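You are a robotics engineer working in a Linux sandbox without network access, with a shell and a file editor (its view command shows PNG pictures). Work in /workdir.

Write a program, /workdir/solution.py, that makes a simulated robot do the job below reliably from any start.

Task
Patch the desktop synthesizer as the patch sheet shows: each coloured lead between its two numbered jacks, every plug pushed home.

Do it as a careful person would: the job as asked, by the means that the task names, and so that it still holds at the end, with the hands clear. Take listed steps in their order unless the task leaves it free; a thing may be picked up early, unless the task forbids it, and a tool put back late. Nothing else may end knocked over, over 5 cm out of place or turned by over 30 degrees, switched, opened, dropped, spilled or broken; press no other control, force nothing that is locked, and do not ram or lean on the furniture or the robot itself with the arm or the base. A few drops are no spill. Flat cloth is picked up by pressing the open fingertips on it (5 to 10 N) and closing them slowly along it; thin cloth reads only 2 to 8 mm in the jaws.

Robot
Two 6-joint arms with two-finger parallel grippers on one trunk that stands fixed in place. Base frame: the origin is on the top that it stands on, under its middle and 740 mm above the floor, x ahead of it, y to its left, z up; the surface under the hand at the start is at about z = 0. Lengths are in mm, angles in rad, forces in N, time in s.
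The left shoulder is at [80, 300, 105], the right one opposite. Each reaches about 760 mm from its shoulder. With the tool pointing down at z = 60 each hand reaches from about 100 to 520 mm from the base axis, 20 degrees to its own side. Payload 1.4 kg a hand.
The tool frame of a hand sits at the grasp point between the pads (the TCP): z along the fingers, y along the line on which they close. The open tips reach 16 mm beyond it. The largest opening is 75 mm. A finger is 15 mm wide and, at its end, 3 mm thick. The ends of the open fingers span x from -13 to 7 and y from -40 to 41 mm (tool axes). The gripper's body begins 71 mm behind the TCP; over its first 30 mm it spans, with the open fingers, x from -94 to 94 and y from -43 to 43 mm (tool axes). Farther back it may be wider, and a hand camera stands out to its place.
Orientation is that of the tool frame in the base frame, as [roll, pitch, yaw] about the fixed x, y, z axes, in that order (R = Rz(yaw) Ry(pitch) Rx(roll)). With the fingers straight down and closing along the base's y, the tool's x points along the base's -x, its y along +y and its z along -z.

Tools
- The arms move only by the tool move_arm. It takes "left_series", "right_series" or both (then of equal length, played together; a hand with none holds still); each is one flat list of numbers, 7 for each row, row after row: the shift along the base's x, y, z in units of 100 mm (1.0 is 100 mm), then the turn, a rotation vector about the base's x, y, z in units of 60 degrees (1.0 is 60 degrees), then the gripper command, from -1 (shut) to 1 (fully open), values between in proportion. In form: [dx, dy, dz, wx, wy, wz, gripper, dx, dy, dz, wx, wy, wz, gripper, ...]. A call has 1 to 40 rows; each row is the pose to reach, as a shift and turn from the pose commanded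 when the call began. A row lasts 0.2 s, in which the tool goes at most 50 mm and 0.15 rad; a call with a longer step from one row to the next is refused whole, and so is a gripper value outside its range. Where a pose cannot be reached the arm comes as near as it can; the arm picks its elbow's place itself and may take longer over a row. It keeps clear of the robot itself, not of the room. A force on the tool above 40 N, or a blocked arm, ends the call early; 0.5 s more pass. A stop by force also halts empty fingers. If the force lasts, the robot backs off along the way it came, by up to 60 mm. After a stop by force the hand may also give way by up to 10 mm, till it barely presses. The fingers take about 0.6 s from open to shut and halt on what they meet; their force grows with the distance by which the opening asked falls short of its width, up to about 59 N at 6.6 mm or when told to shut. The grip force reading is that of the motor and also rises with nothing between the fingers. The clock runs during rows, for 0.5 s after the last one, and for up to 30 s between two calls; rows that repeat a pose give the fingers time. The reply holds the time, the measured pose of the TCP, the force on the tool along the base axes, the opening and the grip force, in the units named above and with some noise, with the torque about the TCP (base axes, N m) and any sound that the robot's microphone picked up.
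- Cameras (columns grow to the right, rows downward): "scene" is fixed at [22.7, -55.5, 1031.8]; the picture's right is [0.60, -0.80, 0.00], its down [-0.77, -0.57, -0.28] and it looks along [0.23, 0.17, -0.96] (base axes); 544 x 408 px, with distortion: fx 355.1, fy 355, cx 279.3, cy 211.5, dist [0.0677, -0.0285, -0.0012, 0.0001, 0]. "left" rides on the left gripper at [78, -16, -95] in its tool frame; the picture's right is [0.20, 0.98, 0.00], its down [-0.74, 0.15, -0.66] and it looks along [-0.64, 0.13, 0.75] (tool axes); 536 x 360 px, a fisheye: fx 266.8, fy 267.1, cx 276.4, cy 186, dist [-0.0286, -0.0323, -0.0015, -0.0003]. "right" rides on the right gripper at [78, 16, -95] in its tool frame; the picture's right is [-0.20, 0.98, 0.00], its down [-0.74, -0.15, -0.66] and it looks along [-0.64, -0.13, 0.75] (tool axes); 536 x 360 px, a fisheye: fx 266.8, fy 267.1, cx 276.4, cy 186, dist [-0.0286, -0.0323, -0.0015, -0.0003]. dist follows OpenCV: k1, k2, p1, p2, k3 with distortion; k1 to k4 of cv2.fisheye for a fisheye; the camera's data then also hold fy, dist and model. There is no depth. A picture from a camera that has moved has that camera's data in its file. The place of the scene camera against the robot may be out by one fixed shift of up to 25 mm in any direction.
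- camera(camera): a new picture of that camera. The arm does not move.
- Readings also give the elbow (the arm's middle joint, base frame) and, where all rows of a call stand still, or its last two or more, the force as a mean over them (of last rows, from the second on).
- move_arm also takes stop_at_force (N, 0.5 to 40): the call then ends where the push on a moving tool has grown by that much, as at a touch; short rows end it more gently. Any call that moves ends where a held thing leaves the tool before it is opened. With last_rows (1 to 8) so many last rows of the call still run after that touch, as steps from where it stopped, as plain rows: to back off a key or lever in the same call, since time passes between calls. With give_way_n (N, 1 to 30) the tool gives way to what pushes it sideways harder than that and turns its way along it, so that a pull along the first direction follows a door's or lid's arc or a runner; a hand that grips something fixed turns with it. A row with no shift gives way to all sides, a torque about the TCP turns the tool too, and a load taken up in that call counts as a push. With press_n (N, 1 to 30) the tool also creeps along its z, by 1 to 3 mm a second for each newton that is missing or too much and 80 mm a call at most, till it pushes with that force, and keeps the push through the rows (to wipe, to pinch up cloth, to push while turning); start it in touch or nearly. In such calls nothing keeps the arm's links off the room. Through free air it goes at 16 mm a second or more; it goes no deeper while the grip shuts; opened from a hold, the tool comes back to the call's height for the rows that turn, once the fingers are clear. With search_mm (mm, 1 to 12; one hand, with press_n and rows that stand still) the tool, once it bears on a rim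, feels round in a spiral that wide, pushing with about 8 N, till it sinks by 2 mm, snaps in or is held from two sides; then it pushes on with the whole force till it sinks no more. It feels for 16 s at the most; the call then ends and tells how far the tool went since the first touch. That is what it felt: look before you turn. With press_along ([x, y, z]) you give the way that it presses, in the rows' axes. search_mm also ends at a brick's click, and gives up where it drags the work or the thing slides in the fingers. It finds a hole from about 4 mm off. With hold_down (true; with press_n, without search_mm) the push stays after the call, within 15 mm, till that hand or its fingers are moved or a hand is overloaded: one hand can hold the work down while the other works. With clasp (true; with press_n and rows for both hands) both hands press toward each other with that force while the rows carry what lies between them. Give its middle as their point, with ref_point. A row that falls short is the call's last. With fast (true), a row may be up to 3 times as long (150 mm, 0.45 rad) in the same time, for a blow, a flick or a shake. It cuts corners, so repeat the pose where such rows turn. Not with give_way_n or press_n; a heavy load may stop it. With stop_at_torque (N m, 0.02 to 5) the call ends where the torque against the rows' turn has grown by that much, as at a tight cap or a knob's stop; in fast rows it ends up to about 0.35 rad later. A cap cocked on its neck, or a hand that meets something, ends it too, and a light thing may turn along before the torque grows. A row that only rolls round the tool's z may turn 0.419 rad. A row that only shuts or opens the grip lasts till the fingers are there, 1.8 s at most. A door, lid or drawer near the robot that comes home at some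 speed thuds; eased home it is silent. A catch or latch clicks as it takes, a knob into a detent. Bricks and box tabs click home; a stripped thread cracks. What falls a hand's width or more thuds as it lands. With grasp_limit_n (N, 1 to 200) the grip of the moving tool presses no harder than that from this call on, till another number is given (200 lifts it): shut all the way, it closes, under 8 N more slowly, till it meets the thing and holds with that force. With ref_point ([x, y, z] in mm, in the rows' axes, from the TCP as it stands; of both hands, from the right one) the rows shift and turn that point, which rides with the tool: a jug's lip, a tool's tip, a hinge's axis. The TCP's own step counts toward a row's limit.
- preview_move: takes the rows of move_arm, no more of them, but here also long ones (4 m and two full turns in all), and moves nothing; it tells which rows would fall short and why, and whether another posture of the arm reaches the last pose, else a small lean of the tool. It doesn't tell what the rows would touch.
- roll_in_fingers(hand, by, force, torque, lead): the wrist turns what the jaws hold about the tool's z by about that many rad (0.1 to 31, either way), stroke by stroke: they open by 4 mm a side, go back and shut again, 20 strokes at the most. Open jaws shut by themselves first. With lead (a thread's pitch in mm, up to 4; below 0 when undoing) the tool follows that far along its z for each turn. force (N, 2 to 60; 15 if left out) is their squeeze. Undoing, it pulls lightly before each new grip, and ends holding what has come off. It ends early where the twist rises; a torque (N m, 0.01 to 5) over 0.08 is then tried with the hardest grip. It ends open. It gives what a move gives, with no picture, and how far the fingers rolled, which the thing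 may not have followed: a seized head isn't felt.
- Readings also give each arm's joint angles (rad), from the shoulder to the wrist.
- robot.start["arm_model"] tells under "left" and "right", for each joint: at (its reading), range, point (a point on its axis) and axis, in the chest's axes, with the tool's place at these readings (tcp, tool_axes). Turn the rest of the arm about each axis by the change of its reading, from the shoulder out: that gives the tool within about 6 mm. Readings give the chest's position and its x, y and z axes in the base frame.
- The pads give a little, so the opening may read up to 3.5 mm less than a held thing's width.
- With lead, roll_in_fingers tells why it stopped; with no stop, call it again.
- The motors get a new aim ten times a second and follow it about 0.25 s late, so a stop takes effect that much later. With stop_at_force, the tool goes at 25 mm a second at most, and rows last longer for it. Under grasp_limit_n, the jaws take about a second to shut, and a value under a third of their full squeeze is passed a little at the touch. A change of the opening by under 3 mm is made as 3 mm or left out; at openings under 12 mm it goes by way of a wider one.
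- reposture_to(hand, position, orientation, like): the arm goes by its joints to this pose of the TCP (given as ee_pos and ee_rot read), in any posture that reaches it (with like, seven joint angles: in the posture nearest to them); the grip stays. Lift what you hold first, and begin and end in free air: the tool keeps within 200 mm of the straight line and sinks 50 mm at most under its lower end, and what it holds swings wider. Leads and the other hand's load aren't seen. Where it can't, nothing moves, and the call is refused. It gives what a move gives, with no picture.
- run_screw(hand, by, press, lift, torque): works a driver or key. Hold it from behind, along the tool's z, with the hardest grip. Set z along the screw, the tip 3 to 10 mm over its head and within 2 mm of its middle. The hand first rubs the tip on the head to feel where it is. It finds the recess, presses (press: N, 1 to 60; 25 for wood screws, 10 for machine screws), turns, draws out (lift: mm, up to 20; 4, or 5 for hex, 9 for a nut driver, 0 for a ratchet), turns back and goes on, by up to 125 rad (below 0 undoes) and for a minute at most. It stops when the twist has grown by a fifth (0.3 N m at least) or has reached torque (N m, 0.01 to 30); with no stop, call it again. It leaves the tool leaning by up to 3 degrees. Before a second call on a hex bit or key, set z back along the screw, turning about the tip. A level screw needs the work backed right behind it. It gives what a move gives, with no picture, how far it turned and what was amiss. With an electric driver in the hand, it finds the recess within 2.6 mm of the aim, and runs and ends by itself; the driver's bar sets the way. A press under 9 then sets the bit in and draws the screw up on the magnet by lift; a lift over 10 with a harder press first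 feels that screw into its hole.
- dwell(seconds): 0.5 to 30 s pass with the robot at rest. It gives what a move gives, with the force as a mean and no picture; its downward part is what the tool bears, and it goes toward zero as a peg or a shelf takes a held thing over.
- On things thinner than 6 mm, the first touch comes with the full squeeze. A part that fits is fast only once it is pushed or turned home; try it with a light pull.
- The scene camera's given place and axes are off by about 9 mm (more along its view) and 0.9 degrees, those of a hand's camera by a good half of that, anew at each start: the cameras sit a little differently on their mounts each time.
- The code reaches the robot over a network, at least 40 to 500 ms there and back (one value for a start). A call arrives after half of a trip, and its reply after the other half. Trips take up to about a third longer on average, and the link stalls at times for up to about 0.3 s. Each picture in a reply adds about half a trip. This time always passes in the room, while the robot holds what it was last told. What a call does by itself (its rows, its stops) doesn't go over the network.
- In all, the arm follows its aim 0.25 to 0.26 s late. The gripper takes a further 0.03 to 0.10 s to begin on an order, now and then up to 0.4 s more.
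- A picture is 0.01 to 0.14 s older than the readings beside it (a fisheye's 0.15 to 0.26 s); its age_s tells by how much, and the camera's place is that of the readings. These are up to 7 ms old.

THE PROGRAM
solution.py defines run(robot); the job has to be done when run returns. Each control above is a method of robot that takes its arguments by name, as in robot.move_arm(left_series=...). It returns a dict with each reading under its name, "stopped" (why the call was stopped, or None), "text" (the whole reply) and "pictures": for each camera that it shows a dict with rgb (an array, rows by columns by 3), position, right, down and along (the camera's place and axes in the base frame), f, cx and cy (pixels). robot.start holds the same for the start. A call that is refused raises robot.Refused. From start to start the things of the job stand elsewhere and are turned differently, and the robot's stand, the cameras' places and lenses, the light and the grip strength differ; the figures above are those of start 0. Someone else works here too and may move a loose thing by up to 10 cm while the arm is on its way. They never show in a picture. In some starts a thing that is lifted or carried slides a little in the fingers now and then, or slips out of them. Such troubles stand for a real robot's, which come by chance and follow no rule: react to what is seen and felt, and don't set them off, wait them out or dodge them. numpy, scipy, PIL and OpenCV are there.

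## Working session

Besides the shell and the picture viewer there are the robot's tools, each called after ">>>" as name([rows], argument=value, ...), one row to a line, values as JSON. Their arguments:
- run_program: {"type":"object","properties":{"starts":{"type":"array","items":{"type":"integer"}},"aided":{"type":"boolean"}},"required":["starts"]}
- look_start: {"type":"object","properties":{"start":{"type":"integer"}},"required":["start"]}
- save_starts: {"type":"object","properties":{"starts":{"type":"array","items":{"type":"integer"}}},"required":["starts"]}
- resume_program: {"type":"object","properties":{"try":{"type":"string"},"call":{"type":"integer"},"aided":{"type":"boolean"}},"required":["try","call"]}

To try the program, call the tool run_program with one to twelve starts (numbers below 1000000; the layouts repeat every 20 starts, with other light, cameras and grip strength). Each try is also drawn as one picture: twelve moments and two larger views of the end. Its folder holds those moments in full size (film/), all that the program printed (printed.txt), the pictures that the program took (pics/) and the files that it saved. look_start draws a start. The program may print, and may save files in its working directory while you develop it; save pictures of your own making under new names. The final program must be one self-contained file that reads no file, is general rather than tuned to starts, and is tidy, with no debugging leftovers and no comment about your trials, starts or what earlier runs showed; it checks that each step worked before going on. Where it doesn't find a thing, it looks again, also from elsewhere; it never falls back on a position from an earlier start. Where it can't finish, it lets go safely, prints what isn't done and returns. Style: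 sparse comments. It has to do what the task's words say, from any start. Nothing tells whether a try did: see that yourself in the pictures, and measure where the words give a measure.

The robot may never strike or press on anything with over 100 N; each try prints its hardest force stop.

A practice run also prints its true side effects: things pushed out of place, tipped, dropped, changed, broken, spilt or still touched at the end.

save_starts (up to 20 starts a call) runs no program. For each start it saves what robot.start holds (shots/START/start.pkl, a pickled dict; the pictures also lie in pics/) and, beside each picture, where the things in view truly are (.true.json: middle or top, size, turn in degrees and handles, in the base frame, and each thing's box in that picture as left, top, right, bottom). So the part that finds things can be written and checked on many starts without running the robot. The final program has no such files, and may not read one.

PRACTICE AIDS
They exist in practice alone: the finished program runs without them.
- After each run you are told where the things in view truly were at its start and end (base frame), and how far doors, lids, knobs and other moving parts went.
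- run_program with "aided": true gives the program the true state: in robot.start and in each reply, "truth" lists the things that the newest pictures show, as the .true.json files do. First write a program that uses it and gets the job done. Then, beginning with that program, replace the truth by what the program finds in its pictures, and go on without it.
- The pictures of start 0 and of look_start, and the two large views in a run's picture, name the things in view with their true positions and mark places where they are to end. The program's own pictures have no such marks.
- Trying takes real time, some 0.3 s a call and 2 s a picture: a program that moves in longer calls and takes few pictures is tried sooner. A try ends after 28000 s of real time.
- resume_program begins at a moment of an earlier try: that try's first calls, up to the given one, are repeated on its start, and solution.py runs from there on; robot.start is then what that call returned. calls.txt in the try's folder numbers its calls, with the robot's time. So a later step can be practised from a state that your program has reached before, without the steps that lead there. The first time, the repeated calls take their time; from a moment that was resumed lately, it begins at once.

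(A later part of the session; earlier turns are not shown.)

```bash
cd /workdir && ls && cat dbg.py && cat build.py && wc -l p1_core.py p2_vision.py p3_job.py solution.py
```

```text
__pycache__
a1.py
a2.py
a3.py
a4.py
a5.py
a6.py
build.py
dbg.py
dips.py
fp.py
kin.py
lib.py
m1.py
m2.py
m3.py
mont.py
mvd.py
off.py
old_p1_018.py
old_p1_019.py
old_p2_017.py
old_p2_018.py
old_p2_019.py
old_p3_013.py
old_p3_014.py
old_p3_017.py
old_p3_018.py
old_p3_019.py
p1_core.py
p2_vision.py
p3_job.py
pics
pk.py
runs
s3.py
sc.py
sets.pkl
sh.py
shots
show.py
solution.py
src.py
start0
t1.py
tr.py
v
x1.py
x2.py
x3.py
z.py
import numpy as np, pickle, cv2, os, time
np.set_printoptions(precision=1,suppress=True,linewidth=200)
N=[0]; CALL=[0]; T=[0.]; ON=os.path.basename(os.getcwd())!='workdir'; LAST={}
def fmt(a): return ' '.join(f'{x:.2f}' if isinstance(x,(float,np.floating)) else str(x) for x in a)
def log(*a):
    s=f'[{T[0]:.1f}] '+fmt(a)
    if ON: open('log.txt','a').write(s+'\n')
    else: print(s)
FAILS=[0]; CAP=(6,1100)
def last(): return (29,33)[VARIANT]
def pushtilt(): return (34,20)[VARIANT]
JACK=0
VARIANT=0
def over(): return FAILS[0]>=CAP[0] or T[0]>CAP[1]
def say(*a): log(*a); print(f'[{T[0]:.0f}]',fmt(a)[:70]); FAILS[0]+=a[0]=='SETBACK'
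def move(arm,r):
    T[0]=r['t']
    extra=[l for l in r['text'].split('\n') if not any(l.startswith(k) for k in ('t:','left_','right_','chest','left joints','right joints'))]
    log('   mv',arm.side[0],arm.pose[:3,3],'lag',np.degrees(arm.aim-arm.q),'F',arm.force,'w',arm.width,*extra)
def truth(r):
    t=r.get('truth') or []; t=t['things'] if isinstance(t,dict) else t
    return [(x['name'].split()[0],x['centre'],x.get('tilt'),x.get('yaw')) for x in t if 'plug' in x['name']]
def picture(arm,view,pic,tag,reply={}):
    view.n=N[0]; N[0]+=1; log('   pic',view.n,arm.side[0],tag)
    if ON:
        os.makedirs('d',exist_ok=True)
        pickle.dump(dict(pic=pic,q=view.q,pose=view.pose,side=arm.side,tag=tag,tool=arm.pose,mount=arm.mount,offsets=arm.offsets,panel=arm.panel,white=arm.white,t=T[0],truth=truth(reply),width=arm.width),open(f'd/{view.n:03d}.pkl','wb'))
def mark(view,P,col=(0,255,0),pix=False):
    if ON: pickle.dump((view.n,np.asarray(P).reshape(-1,2) if pix else view.project(np.asarray(P,float).reshape(-1,3)),col),open('marks.pkl','ab'))
def dump(name,obj):
    if ON: pickle.dump(obj,open(name+'.pkl','wb'))
def scene(robot,tag=''):
    r=robot.camera(camera='scene'); n=N[0]; N[0]+=1; log('   pic',n,'s',tag)
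    pickle.dump(dict(pic=r['pictures']['scene'],side='scene',tag=tag,t=T[0]),open(f'd/{n:03d}.pkl','wb'))
    if r.get('truth'):
        t=r['truth']; t=t['things'] if isinstance(t,dict) else t
        log('   truth',[(x['name'][:3],x['centre'],x.get('tilt')) for x in t if 'plug' in x['name']])

def begin(robot):
    global VARIANT
    VARIANT=int(robot.start['pictures']['left']['rgb'][::7,::7].sum())%2; log('variant',VARIANT)
def trace(e,S):
    import traceback
    if not isinstance(e,S): log('TRACE',traceback.format_exc())
import sys,re
parts=['p1_core.py','p2_vision.py',sys.argv[2] if len(sys.argv)>2 else 'p3_job.py']
s=''.join(open(p).read() for p in parts)
if len(sys.argv)>1 and sys.argv[1]=='final':
    s='\n'.join(l for l in s.split('\n') if not l.rstrip().endswith('#D'))
    s=re.sub(r"\.look\('[^']*'\)",'.look()',s).replace("look(self, tag='')",'look(self)').replace('Refused as why:','Refused:')
    assert 'dbg' not in s
open('solution.py','w').write(s); open('src.py','w').write(s); compile(s,'s','exec'); print(len(s.split('\n')),'lines')
   338 p1_core.py
   443 p2_vision.py
   739 p3_job.py
  1520 solution.py
  3040 total
```

```bash
cd /workdir && cat p1_core.py
```

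```text
"""Patch the synthesizer as its patch sheet shows.

Each plug is found with a hand camera and picked off the mat.  Its tip is steered into the mouth of its jack
by sight, the hand swings it upright there in a light grip and pushes it home.  Millimetres and radians.
"""
import copy

import cv2
import numpy as np
from scipy import ndimage
from scipy.optimize import least_squares
from scipy.spatial.transform import Rotation
import sys; sys.path.insert(0, '/workdir'); import dbg  #D

DEG = np.pi / 180
UP = np.array([0.0, 0.0, 1.0])

# The synthesizer, in a frame on its panel midway between the jacks.
PANEL_HEIGHT, MAT = 50.0, -42.0
JACKS = {1 + 8 * row + col: np.array([27 - 54 * row, 42.0 * (3.5 - col), 0.0]) for row in (0, 1) for col in range(8)}
FRONT, BACK, CHEEK = -66.0, 104.0, 188.0

# A plug, along its axis from the barrel's front face.
PIN, PIN_RADIUS, BARREL, BARREL_RADIUS = 29.5, 3.05, 32.0, 6.8
SUNK = 22.7  # a plug that stands less proud than this has its pin in the jack's bore

HUES = {'red': (-4, 13), 'orange': (23, 9), 'yellow': (55, 18), 'green': (139, 22), 'blue': (224, 22), 'purple': (270, 22)}

PAD = np.array([-0.5, 0.0, 10.0])
FINGERTIPS = np.array([[4.0, -39.3, 16.0], [4.0, 39.3, 16.0]])
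JOINTS = [0, 1, 3, 4, 5, 6]
JOINT_PLAY = np.array([0.3, 0.65, 0.55, 0.35, 0.45, 0.37]) * DEG
JOINT_STIFFNESS = np.array([80.0, 80.0, 80.0, 10.0, 10.0, 10.0]) * 1000


class Setback(Exception):
    """A step did not work out."""


class Missing(Setback):
    """What was looked for is nowhere to be seen."""


def turn(vector):
    return Rotation.from_rotvec(vector).as_matrix()


def turn_vector(matrix):
    return Rotation.from_matrix(matrix).as_rotvec()


def frame(rotation, origin):
    pose = np.eye(4)
    pose[:3, :3], pose[:3, 3] = rotation, origin
    return pose


def nudge(six):
    return frame(turn(six[3:6]), six[:3])


def shifted(pose, by):
    return frame(pose[:3, :3], pose[:3, 3] + by)


def into(pose, points):
    """Points given in the frame `pose`, in the frame that it stands in."""
    return np.asarray(points, float) @ pose[:3, :3].T + pose[:3, 3]


def out_of(pose, points):
    return (np.asarray(points, float) - pose[:3, 3]) @ pose[:3, :3]


def unit(vectors):
    return vectors / np.maximum(np.linalg.norm(vectors, axis=-1, keepdims=True), 1e-9)


def heading(vector):
    return np.arctan2(vector[1], vector[0])


def level(yaw):
    return np.array([np.cos(yaw), np.sin(yaw), 0.0])


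def pointing(yaw, tilt):
    """Fingers down, then swung by `tilt` towards the heading `yaw`; the camera trails behind."""
    return turn([0, 0, yaw]) @ turn([0, -tilt, 0]) @ np.diag([-1.0, 1.0, -1.0])


class Chain:
    """Kinematics of one arm."""

    def __init__(self, start, side):
        model, chest = start['arm_model'][side], np.array(start['chest position'])
        self.at = np.array(model['at'])[JOINTS]
        self.low, self.high = np.array(model['range'])[JOINTS].T
        self.points = np.array(model['point'])[JOINTS] + chest
        self.axes = unit(np.array(model['axis'])[JOINTS])
        self.tool = frame(turn(turn_vector(np.array(model['tool_axes']).T)), np.array(model['tcp']) + chest)

    def _links(self, q):
        pose, points, axes = np.eye(4), [], []
        for point, axis, rotation in zip(self.points, self.axes, turn(self.axes * (q - self.at)[:, None])):
            points.append(into(pose, point))
            axes.append(pose[:3, :3] @ axis)
            pose = pose @ frame(rotation, point - rotation @ point)
        return pose @ self.tool, np.array(points), np.array(axes)

    def pose(self, q):
        return self._links(q)[0]

    def jacobian(self, q, point):
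        _, points, axes = self._links(q)
        return np.vstack([np.cross(axes, point - points).T, axes.T])

    def solve(self, goal, q):
        """Joint angles for a pose, and by how much they miss it."""
        weight = np.array([1, 1, 1, 200, 200, 200])
        for _ in range(40):
            pose, points, axes = self._links(q)
            error = weight * np.r_[goal[:3, 3] - pose[:3, 3], turn_vector(goal[:3, :3] @ pose[:3, :3].T)]
            if np.linalg.norm(error) < 0.03:
                break
            jac = weight[:, None] * np.vstack([np.cross(axes, pose[:3, 3] - points).T, axes.T])
            step = np.linalg.solve(jac.T @ jac + 30 * np.eye(6), jac.T @ error)
            q = np.clip(q + step * min(1, 0.5 / np.abs(step).max()), self.low, self.high)
        return q, np.linalg.norm(error)


class Arm:
    """Moves one arm in calibrated coordinates and makes up for the play that friction gives its joints."""

    def __init__(self, robot, side, readings):
        self.robot, self.side, self.readings = robot, side, readings
        self.outward = 1 if side == 'left' else -1
        self.chain = Chain(robot.start, side)
        self.offsets, self.mount, self.given_mount = np.zeros(6), None, None
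        self.panel, self.white = None, np.ones(3)
        self.sag, self.play, self.strain = np.zeros(6), JOINT_PLAY.copy(), np.zeros(6)
        self.aim, self.aim_known = self.q, False
        self.opening, self.snapped = 75.0, False

    @property
    def q(self):
        return np.array(self.readings[self.side + '_joint angles'])[JOINTS]

    @property
    def pose(self):
        return self.pose_at(self.q)

    @property
    def width(self):
        return self.readings[self.side + '_grip_width']

    @property
    def force(self):
        return np.array(self.readings[self.side + '_contact_force'])

    def pose_at(self, q):
        return self.chain.pose(q + self.offsets)

    def bearing(self, point):
        return heading(point - self.chain.points[0])

    def seed(self, goal):
        return np.r_[self.bearing(goal[:3, 3]), 0.4, 1.4, 1.2, 1.57, 0]

    def solve(self, goal, margin=2.5 * DEG):
        """Joint readings that put the tool at `goal`, or None."""
        q, miss = self.chain.solve(goal, self.seed(goal))
        q = q - self.offsets
        inside = np.all(q > self.chain.low + margin) and np.all(q < self.chain.high - margin)
        return q if miss < 0.5 and inside else None

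    def nearest(self, goal, seed):
        q, miss = self.chain.solve(goal, seed + self.offsets)
        if miss > 25:
            raise Setback('out of reach')
        q = q - self.offsets
        return np.clip(q, self.chain.low + 0.5 * DEG, self.chain.high - 0.5 * DEG)

    def _rows(self, aims):
        base, rows = self.chain.pose(self.aim), []
        for aim in aims:
            pose = self.chain.pose(aim)
            rows += [*(pose[:3, 3] - base[:3, 3]) / 100, *turn_vector(pose[:3, :3] @ base[:3, :3].T) / (60 * DEG),
                     self.opening / 37.5 - 1]
        return {self.side + '_series': [float(value) for value in rows]}

    def _steps(self, start, end, length, angle):
        """Joint angles from `start` to `end`, in steps no longer than given."""
        count = 1
        while True:
            path = np.linspace(start, end, count + 1)
            poses = np.array([self.chain.pose(q) for q in path])
            moves = np.linalg.norm(np.diff(poses[:, :3, 3], axis=0), axis=1)
            turns = Rotation.from_matrix(poses[1:, :3, :3] @ poses[:-1, :3, :3].transpose(0, 2, 1)).magnitude()
            excess = max(moves.max() / length, turns.max() / angle)
            if excess <= 1:
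                return list(path[1:])
            count = max(count + 1, int(count * excess))

    def command(self, aims, **options):
        """Send joint aims as they are.  Returns whether the arm took all of them."""
        rows = []
        for aim in aims:
            aim = np.clip(aim, self.chain.low + 0.1 * DEG, self.chain.high - 0.1 * DEG)
            rows += self._steps(rows[-1] if rows else self.aim, aim, 47, 0.145)
        for first in range(0, len(rows), 40):
            part = rows[first:first + 40]
            reply = self.robot.move_arm(**self._rows(part), **options)
            self.readings.update(reply)
            self.aim = part[-1]
            self.snapped |= 'snap' in reply['text']
            dbg.move(self, reply)  #D
            if reply['stopped'] or 'out of reach' in reply['text']:
                self.aim, self.aim_known = self.q, False
                return False
        return True

    def anchor(self):
        """Make the commanded pose known again by commanding the present one outright."""
        pose = self.chain.pose(self.q)
        aim = self.q
        try:
            reply = self.robot.reposture_to(hand=self.side, position=pose[:3, 3].tolist(),
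                                            orientation=Rotation.from_matrix(pose[:3, :3]).as_euler('xyz').tolist(),
                                            like=self.readings[self.side + '_joint angles'])
        except self.robot.Refused as why:
            dbg.log('anchor refused', why)  #D
            return
        self.readings.update(reply)
        self.aim, self.aim_known = aim, True
        dbg.move(self, reply)  #D

    def windup(self, q, point, force):
        """How far the aims of the soft joints must lie beyond `q` to exert `force` at `point`."""
        return force @ self.chain.jacobian(q + self.offsets, point)[:3] / JOINT_STIFFNESS

    def reaches(self, *goals, push=0.0, margin=2.5 * DEG):
        """Whether the tool can take these poses clear of the robot, and push down in the last one."""
        aims = [self.solve(goal, margin) for goal in goals]
        if any(aim is None for aim in aims):
            return False
        aims.append(aims[-1] + self.windup(aims[-1], goals[-1][:3, 3], -push * UP))
        text = self.robot.preview_move(**self._rows(aims))['text']
        if 'short' in text: dbg.log('   preview', text)  #D
        return "robot's body" not in text

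    def follow(self, path, free=True, hold=1, loads=None):
        """Take the joints along `path`; each aim leads by the joint's play in the way that it turns.

        `loads` gives for each step a point and the force that the soft joints are wound up to exert there.
        """
        start = last = self.q
        way, aims = np.zeros(6), []
        for index, q in enumerate(path):
            moving = np.abs(q - last) > 0.06 * DEG
            way = np.where(moving, np.sign(q - last), way)
            last = np.where(moving, q, last)
            aims.append(q + self.sag + self.strain + way * self.play)
            if loads is not None:
                aims[-1] += self.windup(q, *loads[index])
        done = self.command(aims + aims[-1:] * hold)
        if done and free and self.aim_known:
            moved = (way != 0) & (np.abs(self.q - start) > 0.2 * DEG)
            surprise = np.clip(path[-1] - self.q, -0.6 * DEG, 0.6 * DEG) * moved
            self.sag += 0.25 * surprise
            self.play = np.clip(self.play + 0.08 * way * surprise, 0.6 * JOINT_PLAY, 1.6 * JOINT_PLAY)
        return done

    def route(self, goals, pace=35.0, straight=False):
        """A joint path through the poses `goals` that starts and ends gently."""
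        path = [self.q]
        for goal in goals:
            if straight:
                start = self.pose_at(path[-1])
                shift, swing = goal[:3, 3] - start[:3, 3], turn_vector(goal[:3, :3] @ start[:3, :3].T)
                count = int(max(np.linalg.norm(shift) / 15, np.linalg.norm(swing) / 0.1)) + 1
                for part in np.linspace(0, 1, count + 1)[1:]:
                    pose = frame(turn(part * swing) @ start[:3, :3], start[:3, 3] + part * shift)
                    path.append(self.nearest(pose, path[-1]))
            else:
                path += self._steps(path[-1], self.nearest(goal, self.seed(goal)), 15, 0.1)
        poses = np.array([self.pose_at(q) for q in path])
        if poses[:, 2, 3].min() < min(pose[2, 3] for pose in [poses[0], *goals]) - 20:
            raise Setback('the way there dips too low')
        moves = np.linalg.norm(np.diff(poses[:, :3, 3], axis=0), axis=1) / pace
        turns = Rotation.from_matrix(poses[1:, :3, :3] @ poses[:-1, :3, :3].transpose(0, 2, 1)).magnitude() / 0.125
        clock = np.r_[0, np.cumsum(np.maximum(moves, turns) + 1e-6)]
        speeds = np.ones(int(clock[-1] + 1.9) + 1)
        speeds[0], speeds[-2:] = 0.5, speeds[-2:] * [0.6, 0.25]
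        times = clock[-1] * np.cumsum(speeds) / speeds.sum()
        return list(np.array([np.interp(times, clock, joint) for joint in np.array(path).T]).T)

    def move(self, *goals, pace=35.0, straight=False, free=True):
        self.strain[:] = 0
        if free and not self.aim_known:
            self.anchor()
        return self.follow(self.route(goals, pace, straight), free)

    def go(self, *goals, **options):
        if not self.move(*goals, **options):
            raise Setback('the arm was stopped on its way')

    def raised(self, pose, by):
        """`pose` lifted, with the fingers swung forward as far as the wrist needs for that."""
        across = np.cross(level(self.bearing(pose[:3, 3])), UP)
        for lean in np.arange(0, 60, 5) * DEG:
            goal = frame(turn(lean * across) @ pose[:3, :3], pose[:3, 3] + by * UP)
            if self.solve(goal) is not None:
                return goal
        return pose

    def rise(self, height):
        """Straight up, if the tool is lower than this."""
        if self.pose[2, 3] < height:
            self.move(self.raised(self.pose, height - self.pose[2, 3]), straight=True, pace=25, free=False)

    def grip(self, opening, rows=3, **options):
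        self.opening = opening
        self.command([self.aim] * rows, **options)

    def look(self, tag=''):
        reply = self.robot.camera(camera=self.side)
        picture = reply['pictures'][self.side]
        self.snapped |= 'snap' in reply.get('text', '')
        if self.mount is None:
            axes = np.array([picture['right'], picture['down'], picture['along']]).T
            self.mount = np.linalg.inv(self.chain.pose(self.q)) @ frame(turn(turn_vector(axes)), picture['position'])
            self.given_mount = self.mount
        view = View(picture, self.q, self.pose @ self.mount, self.white)
        dbg.picture(self, view, picture, tag, reply)  #D
        return view
```

```bash
cd /workdir && sed -n 1,420p p3_job.py
```

```text
def aimed(point, yaw, tilt, distance):
    """The tool pointing at `point` from `distance` away."""
    rotation = pointing(yaw, tilt)
    return frame(rotation, point - distance * rotation[:, 2])


def placed(rotation, part, point):
    """The tool turned by `rotation`, with its point `part` at `point`."""
    return frame(rotation, point - rotation @ part)


def slanted(angle, reach, grip=PAD):
    """A plug in the fingers at this angle to them, with its barrel's face this far from the point `grip`."""
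    axis = np.array([np.sin(angle), 0, np.cos(angle)])
    return Plug(grip + reach * axis, axis)


def upright(panel, yaw, tilt):
    """Like `pointing`, but reckoned from the panel's normal as the camera sees it."""
    return turn(np.cross(UP, panel[:3, 2])) @ pointing(yaw, tilt)


def hand_shell(arm, opening):
    """Points on the outside of the fingers and of the camera, in the tool's frame."""
    points = [[78 + x, y - 16 * arm.outward, z] for x in (-15, 0, 15) for y in (-15, 0, 15) for z in (-92, -125)]
    for up in np.arange(0, 91, 6):
        thickness = min(35, max(3 + 0.2 * up, 0.5 * up - 4.5))
        for x in np.arange(7, -min(94, 8 + 0.95 * up) - 1, -7.5):
            points += [[x, side * (opening / 2 + thickness), 16 - up] for side in (-1, 1)]
    return np.array(points)


def over_panel(points):
    """Whether points in the panel's frame lie within its outline."""
    return (points[..., 0] > FRONT) & (points[..., 0] < BACK) & (np.abs(points[..., 1]) < CHEEK)


class Load:
    """A plug in the fingers, in the tool's frame."""

    def __init__(self, arm, colour, guess):
        self.arm, self.colour, self.guess, self.plug = arm, colour, guess, guess
        self.views, self.distance = [], None

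    @property
    def slant(self):
        return np.arctan2(self.plug.axis[0], self.plug.axis[2])

    @property
    def reach(self):
        return (self.plug.front - PAD) @ self.plug.axis

    @property
    def grip(self):
        return self.plug.at(-self.reach)

    @property
    def ball(self):
        """The middle of the pin's round end.  A touch tells its distance from the camera better than sight."""
        ball, eye = self.plug.at(PIN - PIN_RADIUS), self.arm.mount[:3, 3]
        return ball if self.distance is None else eye + self.distance * unit(ball - eye)

    def touched(self, distance):
        """Take the tip's distance from the camera, as a touch has told it."""
        self.distance = distance
        axis = unit(self.ball - self.grip)
        self.guess = self.plug = Plug(self.ball - (PIN - PIN_RADIUS) * axis, axis)
        dbg.log('   touched slant', float(self.slant / DEG), 'reach', float(self.reach))  #D

    def see(self, view):
        """Refine the plug's pose, or find it anew if it has moved in the fingers.  Returns how well it shows."""
        if not 10 < self.arm.width < 16:
            raise Setback('the plug slipped out')
        view, across = view.placed(self.arm.mount), np.array([0, 1.0, 0])
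        self.views = self.views[-2:] + [view]
        self.plug = fit_plug(self.views, self.guess, across, np.array([3, 1, 1.2, 1.2, 1.2]), self.colour, HELD)
        trust = plug_scores([view], self.plug.front[None], self.plug.axis[None], self.colour, HELD, 1.5)[1][0]
        if trust < 0.75:
            guesses = [self.plug] + [slanted(angle * DEG, 19) for angle in (20, 50, 80, 110)]
            fits = [fit_plug([view], guess, across, np.array([5, 1.2, 3, 9, 2]), self.colour, HELD) for guess in guesses]
            best = max(fits, key=lambda plug: plug.score + 0.08 * (plug is fits[0]))
            dbg.log('   moved?', float(trust), [round(float(plug.score), 2) for plug in fits])  #D
            if best.score > max(trust + 0.2, 0.7):
                self.guess, self.plug, self.views, self.distance, trust = best, best, [view], None, best.score
        dbg.log('   held', 'slant', float(self.slant / DEG), 'side', float(self.plug.axis[1] / DEG), 'reach', float(self.reach), 'grip', self.grip, 'trust', float(trust))  #D
        return trust


class Patcher:
    OPENING, LIGHT_GRIP = 26.0, 2.5

    def __init__(self, robot):
        self.robot, readings = robot, dict(robot.start)
        self.arms = [Arm(robot, side, readings) for side in ('left', 'right')]
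        self.panel = Panel()
        self.patch, self.home = None, set()
        self.load, self.spots, self.phantoms = None, {}, []

    # Getting to know the desk

    def overview(self, arm):
        """A view in which the panel is found beyond doubt, and what `Panel.search` made of it."""
        for x, y in ((275, 90), (275, 180), (250, 0), (330, 60), (220, 120), (330, 200)):
            point = np.array([x, arm.outward * y, PANEL_HEIGHT])
            arm.move(aimed(point, -arm.outward * 20 * DEG, (25 if self.home else 15) * DEG, 150 if self.home else 135))
            view = arm.look('find')
            result = self.panel.search(view)
            if result:
                rings = result[1][result[1] < len(JACKS)]
                if len(rings) >= 10 and {0, 7} <= set(rings % 8) or self.panel.numbers_agree(view, result[0]) >= 4:
                    return view, result
        raise Setback('the synthesizer is not in sight')

    def survey(self, arm):
        """Calibrate an arm on the panel.  Returns whether enough views agreed."""
        arm.opening, side = 75, arm.outward
        view, result = self.overview(arm)
        views, results, mount = [view], [result], arm.given_mount
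        guess = frame(turn([0, 0, heading(result[0][:3, 0])]), np.r_[result[0][:2, 3], PANEL_HEIGHT])

        def fit(tips=None):
            sightings = [(self.panel.places(found), pixels) for _, found, pixels in results]
            return calibrate(arm, views, sightings, guess, mount, tips)

        fit()
        for y, yaw, tilt, distance in ((70, 0, 10, 90), (120, -40, 5, 80), (80, -65, 25, 90), (20, -30, 38, 90),
                                       (120, 25, 20, 80), (140, -10, -8, 50)):
            goal = aimed(into(arm.panel, [0, side * y, 0]), side * yaw * DEG, tilt * DEG, distance)
            if arm.solve(goal) is not None and arm.move(goal):
                view = arm.look('cal')
                result = self.panel.search(view, arm.panel)
                if result:
                    views.append(view)
                    results.append(result)
                    fit()
        tips = fingertip_pixels(views, mount)
        dbg.mark(views[-1], tips if tips is not None else np.zeros((0, 2)), (255, 0, 255), pix=True)  #D
        if fit(tips) > 1.0 or len(views) < 4:
            return False
        arm.white = arm.white * paper_tint(views, arm.panel)
        if len(self.panel.marks) == len(JACKS):
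            tracked = [(view, self.panel.track(view, arm.panel)) for view in views]
            self.panel.learn(*zip(*[(view, result[0]) for view, result in tracked if result]))
        return True

    def read_patch(self, arm):
        for yaw, tilt, distance in ((-20, 62, 170), (-35, 68, 140), (-8, 55, 190), (-25, 72, 110)):
            goal = aimed(into(arm.panel, [BACK + 150, 0, 110]), arm.outward * yaw * DEG, tilt * DEG, distance)
            if self.patch is None and arm.solve(goal) is not None and arm.move(goal):
                self.patch = read_sheet(arm.look('sheet'), arm.panel)
        dbg.log('patch', self.patch)  #D

    def locate(self, arm, view, least=4):
        """The panel's pose in this view, or None; the arm's own idea of it follows."""
        result = self.panel.track(view, arm.panel, least=least)
        if result:
            self.adopt(arm, result)
        return result and result[0]

    def adopt(self, arm, result):
        pose, middle = result[0], self.panel.places(result[1]).mean(0)
        arm.panel = placed(turn([0, 0, heading(pose[:3, 0])]), middle, into(pose, middle))

    def relocate(self, arm):
        arm.rise(170)
        self.adopt(arm, self.overview(arm)[1])

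    def sight(self, arm, panel, tag):
        """A new view from close to the last one, and the panel's pose as far as this view corrects it."""
        view = arm.look(tag)
        result = self.panel.track(view, panel, slack=0.6, least=1)
        return view, result[0] if result else panel

    def overlook(self, arm, x, y):
        """A pose from which the camera looks down on this place, given in the panel's frame."""
        point = into(arm.panel, [x, y, MAT + BARREL_RADIUS])
        distances = (135, 145, 150, 150) if abs(y) > CHEEK + 50 else (175, 175, 190, 200)
        for tilt, distance in zip((3, 12, 25, 38), distances):
            for share in (0, 0.6, 1):
                goal = aimed(point, share * arm.bearing(point), tilt * DEG, distance)
                if arm.solve(goal) is not None:
                    return goal
        return None

    def park(self, arm):
        arm.opening = self.OPENING
        goal = self.overlook(arm, -45, arm.outward * 300)
        if goal is not None:
            self.travel(arm, goal)

    def travel(self, arm, goal):
        """With the empty hand to `goal`; from over the panel by way of its front, where no leads stand."""
        here = out_of(arm.panel, arm.pose[:3, 3])
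        there = out_of(arm.panel, goal[:3, 3])
        way = []
        if abs(here[1]) < CHEEK < abs(there[1]) and self.home:
            point = into(arm.panel, [FRONT - 15, np.sign(there[1]) * (CHEEK + 15), 130])
            way = [frame(pointing(0.3 * arm.bearing(point), 15 * DEG), point)]
        return arm.move(*[pose for pose in way if arm.solve(pose) is not None], goal)

    def sort_leads(self):
        """Pairs of an arm and a colour that lies on its side.

        Leads for the back row come first, since the cords of front plugs arch over it; then those that lie nearest.
        """
        found = {}
        for arm in self.arms:
            view = arm.look('mat')
            for colour in self.patch:
                plugs = [plug for plug in self.loose_plugs(arm, view, colour) if plug.middle[2] < PANEL_HEIGHT - 10][:2]
                if plugs:
                    distance = np.mean([abs(out_of(arm.panel, plug.middle)[1]) for plug in plugs])
                    found.setdefault(colour, []).append((sum(plug.score for plug in plugs), distance, arm.side, arm))
        leads = []
        for colour, jacks in self.patch.items():
            nearer = self.arms[int(sum(JACKS[jack][1] for jack in jacks) < 0)]
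            _, distance, _, arm = max(found.get(colour, [(0, np.inf, '', nearer)]))
            leads.append((-sum(JACKS[jack][0] > 0 for jack in jacks), distance, colour, arm))
        dbg.log('leads', [(int(min(d, 999)), c, a.side) for _, d, c, a in sorted(leads)])  #D
        return [(arm, colour) for *_, colour, arm in sorted(leads)]

    def room(self, arm, points, plug_height=45):
        """How far these points keep from the synthesizer, its knobs and the plugs that stand in it."""
        boxes = [([FRONT, -CHEEK, -80], [BACK, CHEEK, 0]), ([58, -160, 0], [80, 160, 18])]
        boxes += [(JACKS[jack] - [7, 7, 0], JACKS[jack] + [7, 7, plug_height]) for jack in self.panel.filled]
        low, high = np.array(boxes, float).transpose(1, 0, 2)
        local = out_of(arm.panel, points)[:, None]
        beyond = np.maximum(low - local, local - high)
        return np.min(np.linalg.norm(np.maximum(beyond, 0), axis=-1) + np.minimum(beyond.max(-1), 0))

    # Finding and picking up a plug

    def ground(self, arm, points):
        """Height of the mats beside the synthesizer, or of the desk before it."""
        return np.where(np.abs(out_of(arm.panel, points)[..., 1]) > CHEEK, PANEL_HEIGHT + MAT, 0)

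    def loose_plugs(self, arm, view, colour):
        def floor(points):
            raised = view.eye + (points - view.eye) * (view.eye[2] - PANEL_HEIGHT - 7) / (view.eye[2] - points[..., 2:])
            grazing = np.linalg.norm((points - view.eye)[..., :2], axis=-1) > 1.5 * (view.eye[2] - points[..., 2])
            useless = grazing | (out_of(arm.panel, points)[..., 0] > BACK + 100)
            return np.where(useless, np.nan, np.where(over_panel(out_of(arm.panel, raised)), PANEL_HEIGHT, self.ground(arm, points)))

        known = [into(arm.panel, JACKS[jack] + BARREL / 2 * UP) for jack in self.panel.filled] + self.phantoms
        plugs = []
        for plug in spot_plugs(view, colour, floor):
            on_panel = over_panel(out_of(arm.panel, plug.middle))
            taken = any(np.linalg.norm(np.cross(place - view.eye, unit(plug.middle - view.eye))) < 11 for place in known)
            if plug.score > 0.45: dbg.log('   plug', colour, out_of(arm.panel, plug.middle), int(heading(-plug.axis) / DEG), int(-plug.axis[2] / DEG), float(plug.score), 'taken' * taken)  #D
            if plug.score > (0.86 if on_panel else 0.7) and not taken:
                plugs.append((on_panel, plug))
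        return [plug for _, plug in sorted(plugs, key=lambda pair: pair[0])]

    def find(self, arm, colour):
        """A loose plug and the eye that saw it.  Of two, the one nearer the synthesizer: the cord then curls least."""
        arm.opening = self.OPENING
        places = [(-45, 300), (-30, 400), (-70, 200), (-30, 90), (60, 300), (-90, -20), (-20, -110)]
        for index, (x, y) in enumerate(places):
            goal = self.overlook(arm, x, arm.outward * y)
            if goal is None or not self.travel(arm, goal):
                continue
            view = arm.look('seek')
            if self.locate(arm, view) is None and index == 0:
                self.relocate(arm)
                self.park(arm)
                view = arm.look('seek')
            plugs = self.loose_plugs(arm, view, colour)[:2 - list(self.panel.filled.values()).count(colour)]
            if plugs:
                alike = [plug for plug in plugs
                         if abs(plug.middle[2] - plugs[0].middle[2]) < 20 and plug.score > plugs[0].score - 0.25]
                return view.eye, min(alike, key=lambda plug: abs(out_of(arm.panel, plug.middle)[1]))
        raise Missing('its plug was not found')

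    def grasp_pose(self, arm, plug, back):
        """A pose that takes the plug at a handy slant and keeps clear of the synthesizer, and the way out of it."""
        yaw, dip, shell = heading(-plug.axis), -np.arcsin(plug.axis[2]), hand_shell(arm, self.OPENING)
        options = []
        for tilt in np.arange(-25, 31, 4) * DEG:
            slant = (tilt - dip) / DEG + 90
            for roll in np.arange(-36, 37, 4):
                rolled = turn(roll * DEG * plug.axis)
                pose = placed(rolled @ pointing(yaw, tilt), PAD, plug.at(-back))
                squeeze = max(0, 6 - self.room(arm, into(pose, shell)))
                cost = ((slant - 60) / 14) ** 2 + (max(0, slant - 74) / 6) ** 2 + (roll / 13) ** 2 + (squeeze / 2) ** 2
                options.append((cost, pose, rolled @ UP, slant, roll, squeeze))
        for _, pose, out, *info in sorted(options, key=lambda option: option[0])[:120]:
            if arm.reaches(shifted(pose, 38 * out), pose):
                dbg.log('   grasp', np.array(info))  #D
                return pose, out
        raise Setback('its plug lies out of reach')

    def refind(self, arm, colour, plug, floor):
        """A closer look at a plug that was seen before.  Returns the view and the plug."""
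        view = arm.look('near')
        seen = fit_plug([view], plug, np.cross(UP, plug.axis), np.array([4, 4, 5, 5, 5]), colour, floor=floor)
        if seen.score < 0.75:
            others = self.loose_plugs(arm, view, colour)
            others = [other for other in others if np.linalg.norm(other.middle - plug.middle) < 45]
            seen = max([seen] + others, key=lambda other: other.score)
        return view, seen

    def approach(self, arm, colour, eye, plug, back):
        """Come close above a plug, with a look from aside on the way to see how it dips.  Returns its pose."""
        place = out_of(arm.panel, plug.middle)
        floor = PANEL_HEIGHT if over_panel(place) and place[2] > 0 else self.ground(arm, plug.middle)
        grasp, out = self.grasp_pose(arm, plug, back)
        near, sightings = shifted(grasp, 38 * out), [(eye, plug)]
        aside = unit(np.cross(UP, plug.axis))
        aside *= np.sign(aside @ arm.panel[:3, 1] * place[1] * (CHEEK + 130 - abs(place[1])))
        beside = arm.raised(shifted(near, 75 * aside), 22)
        if abs(unit(eye - plug.middle) @ aside) < 0.4 and arm.solve(beside) is not None and arm.move(beside):
            view, seen = self.refind(arm, colour, plug, floor)
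            if seen.score > 0.75:
                sightings, plug = [(view.eye, seen)], seen
        arm.go(near)
        view, seen = self.refind(arm, colour, plug, floor)
        if seen.score < 0.55:
            self.phantoms.append(plug.middle)
            raise Setback('its plug is not where it seemed')
        axis = common_axis([pair for pair in sightings if pair[1].axis @ seen.axis > 0.8] + [(view.eye, seen)])
        dbg.log('   near', seen.middle, int(heading(-axis) / DEG), int(-axis[2] / DEG), float(seen.score), int(-seen.axis[2] / DEG))  #D
        axis = unit(axis * [1, 1, axis[2] < -0.11])
        self.locate(arm, view)
        return Plug(rested(view.eye, seen.middle[None], axis[None], floor)[0] + BARREL / 2 * axis, axis)

    def pick(self, arm, colour, back):
        """Take a plug `back` from its barrel's face."""
        eye, plug = self.find(arm, colour)
        dbg.log('PICK', colour, dbg.JACK, out_of(arm.panel, plug.middle), int(heading(-plug.axis) / DEG), int(-plug.axis[2] / DEG))  #D
        plug = self.spots[colour] = self.approach(arm, colour, eye, plug, back)
        flat = plug.axis[2] == 0
        grasp, out = self.grasp_pose(arm, plug, back)
        arm.go(shifted(grasp, 18 * out), straight=True, pace=15)
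        arm.move(shifted(grasp, (-9 if flat else -5) * out), straight=True, pace=8, free=False)
        arm.grip(0, rows=4, grasp_limit_n=200)
        dbg.log('   shut', arm.pose[:3, 3] - grasp[:3, 3], arm.width)  #D
        if not 10 < arm.width < 15.5:
            raise Setback('the grasp missed')
        held = plug.moved(np.linalg.inv(arm.pose))
        grip = PAD - UP * (0 if flat else np.clip(PAD[2] - held.at(-back)[2], 0, 8))
        slant = np.arctan2(held.axis[0], held.axis[2])
        self.load = Load(arm, colour, slanted(slant, (held.front - grip) @ held.axis, grip))
        arm.go(arm.raised(shifted(arm.pose, 15 * out), 25), straight=True, pace=25, free=False)
        if self.load.see(arm.look('held')) < 0.4:
            raise Setback('the fingers hold something else')

    def resting_pose(self, arm, load):
        """The hand with its plug lying beside the synthesizer, the cord running straight out behind; or None."""
        anchors = [jack for jack in self.patch[load.colour] if jack in self.panel.filled]
        x, y, _ = out_of(arm.panel, self.spots[load.colour].middle)
        x, y, yaw = np.clip(x, -60, 25), arm.outward * max(arm.outward * y, CHEEK + 75), 0.0
        if anchors:
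            y = arm.outward * max(arm.outward * JACKS[anchors[0]][1] + 190, CHEEK + 75)
            x, yaw = -55, heading(JACKS[anchors[0]] + [110, 0, 0] - [-55, y, 0])
        tilt = np.clip(load.slant - 85 * DEG, -28 * DEG, 15 * DEG)
        for share in (1, 0.6, 0):
            rotation = pointing(heading(arm.panel[:3, 0]) + share * yaw, tilt)
            lowest = min((rotation @ load.ball)[2] - PIN_RADIUS, (rotation @ load.grip)[2] - BARREL_RADIUS)
            rest = frame(rotation, into(arm.panel, [x, y, MAT - lowest]))
            if arm.solve(rest) is not None and arm.solve(shifted(rest, 30 * UP)) is not None:
                return rest
        return None

    def let_go(self, arm):
        """Put a held plug back beside the synthesizer, and lift the open hand clear."""
        load, self.load = self.load, None
        try:
            rest = self.resting_pose(arm, load) if load is not None and 10 < arm.width < 16 else None
            if rest is not None:
                arm.rise(160)
                arm.go(arm.raised(rest, 120), shifted(rest, 30 * UP), pace=25)
                arm.move(rest, straight=True, pace=10, free=False)
        finally:
            arm.grip(self.OPENING, grasp_limit_n=200)
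            arm.rise(150)

    # Plugging in

    def stance(self, arm, jack, ball, slant):
        """A heading for the hand at this jack, its tilt when the tip lands and its tilt when the plug stands upright.

        The hand heads a little outward and stays well tilted, so that the cord need not wrap round a finger.
        """
        hole, shell = into(arm.panel, JACKS[jack]), hand_shell(arm, 20)
        sight_line = np.linspace(arm.mount[:3, 3], ball, 16)[:-2]
        options = []
        for yaw in np.arange(-80, 81, 8) * DEG:
            for last in np.minimum(np.array([15, 22, dbg.last()]), max(slant / DEG - 8, 8)) * DEG:
                push = placed(pointing(yaw, last), PAD, hole + 18 * UP)
                for first in np.clip(slant - np.array([28, 34, 22]) * DEG, last, 44 * DEG):
                    landing = placed(pointing(yaw, first), ball, hole)
                    room = min(self.room(arm, into(pose, shell)) for pose in (landing, push))
                    sight = self.room(arm, into(landing, sight_line), 80)
                    cost = ((yaw - arm.outward * 16 * DEG) / (25 * DEG)) ** 2 + (max(0, 6 - room) / 2) ** 2
                    cost += (max(0, 7 - sight) / 6) ** 2 + abs(slant - 28 * DEG - first) / (12 * DEG) - last / (8 * DEG)
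                    options.append((cost, yaw, first, last, landing, push))
        for _, yaw, first, last, landing, push in sorted(options, key=lambda option: option[0]):
            poses = shifted(landing, 25 * UP), shifted(landing, -5 * UP), shifted(push, 35 * UP), shifted(push, -6 * UP)
            if arm.reaches(*poses, push=22, margin=5 * DEG):
                dbg.log('stance', np.degrees([yaw, first, last]), float(_))  #D
                return yaw, first, last
        raise Setback('the jack is out of reach')

    def touchdown(self, arm, q, ball, panel):
        """How far the shoulder must turn to bring the tip to the panel, where it lands, and the shoulder's lever."""
        drop = 0.0
        for _ in range(3):
            there = q + drop * np.eye(6)[1]
            point = into(arm.pose_at(there), ball)
            lever = -arm.chain.jacobian(there + arm.offsets, point)[:3, 1] @ panel[:3, 2]
            drop += (out_of(panel, point)[2] - PIN_RADIUS) / lever
        return drop, out_of(panel, into(arm.pose_at(q + drop * np.eye(6)[1]), ball)), lever

    def lower(self, arm, ball, panel, beyond):
        """Lower the shoulder as far as would take the tip `beyond` the panel.  Returns its turn for one millimetre."""
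        drop, _, lever = self.touchdown(arm, arm.q, ball, panel)
        shoulder = np.eye(6)[1] / lever
        arm.follow(list(arm.q + np.outer(np.linspace(0.3, 1, 4) * (drop * lever + beyond), shoulder)), free=False)
        return shoulder
```

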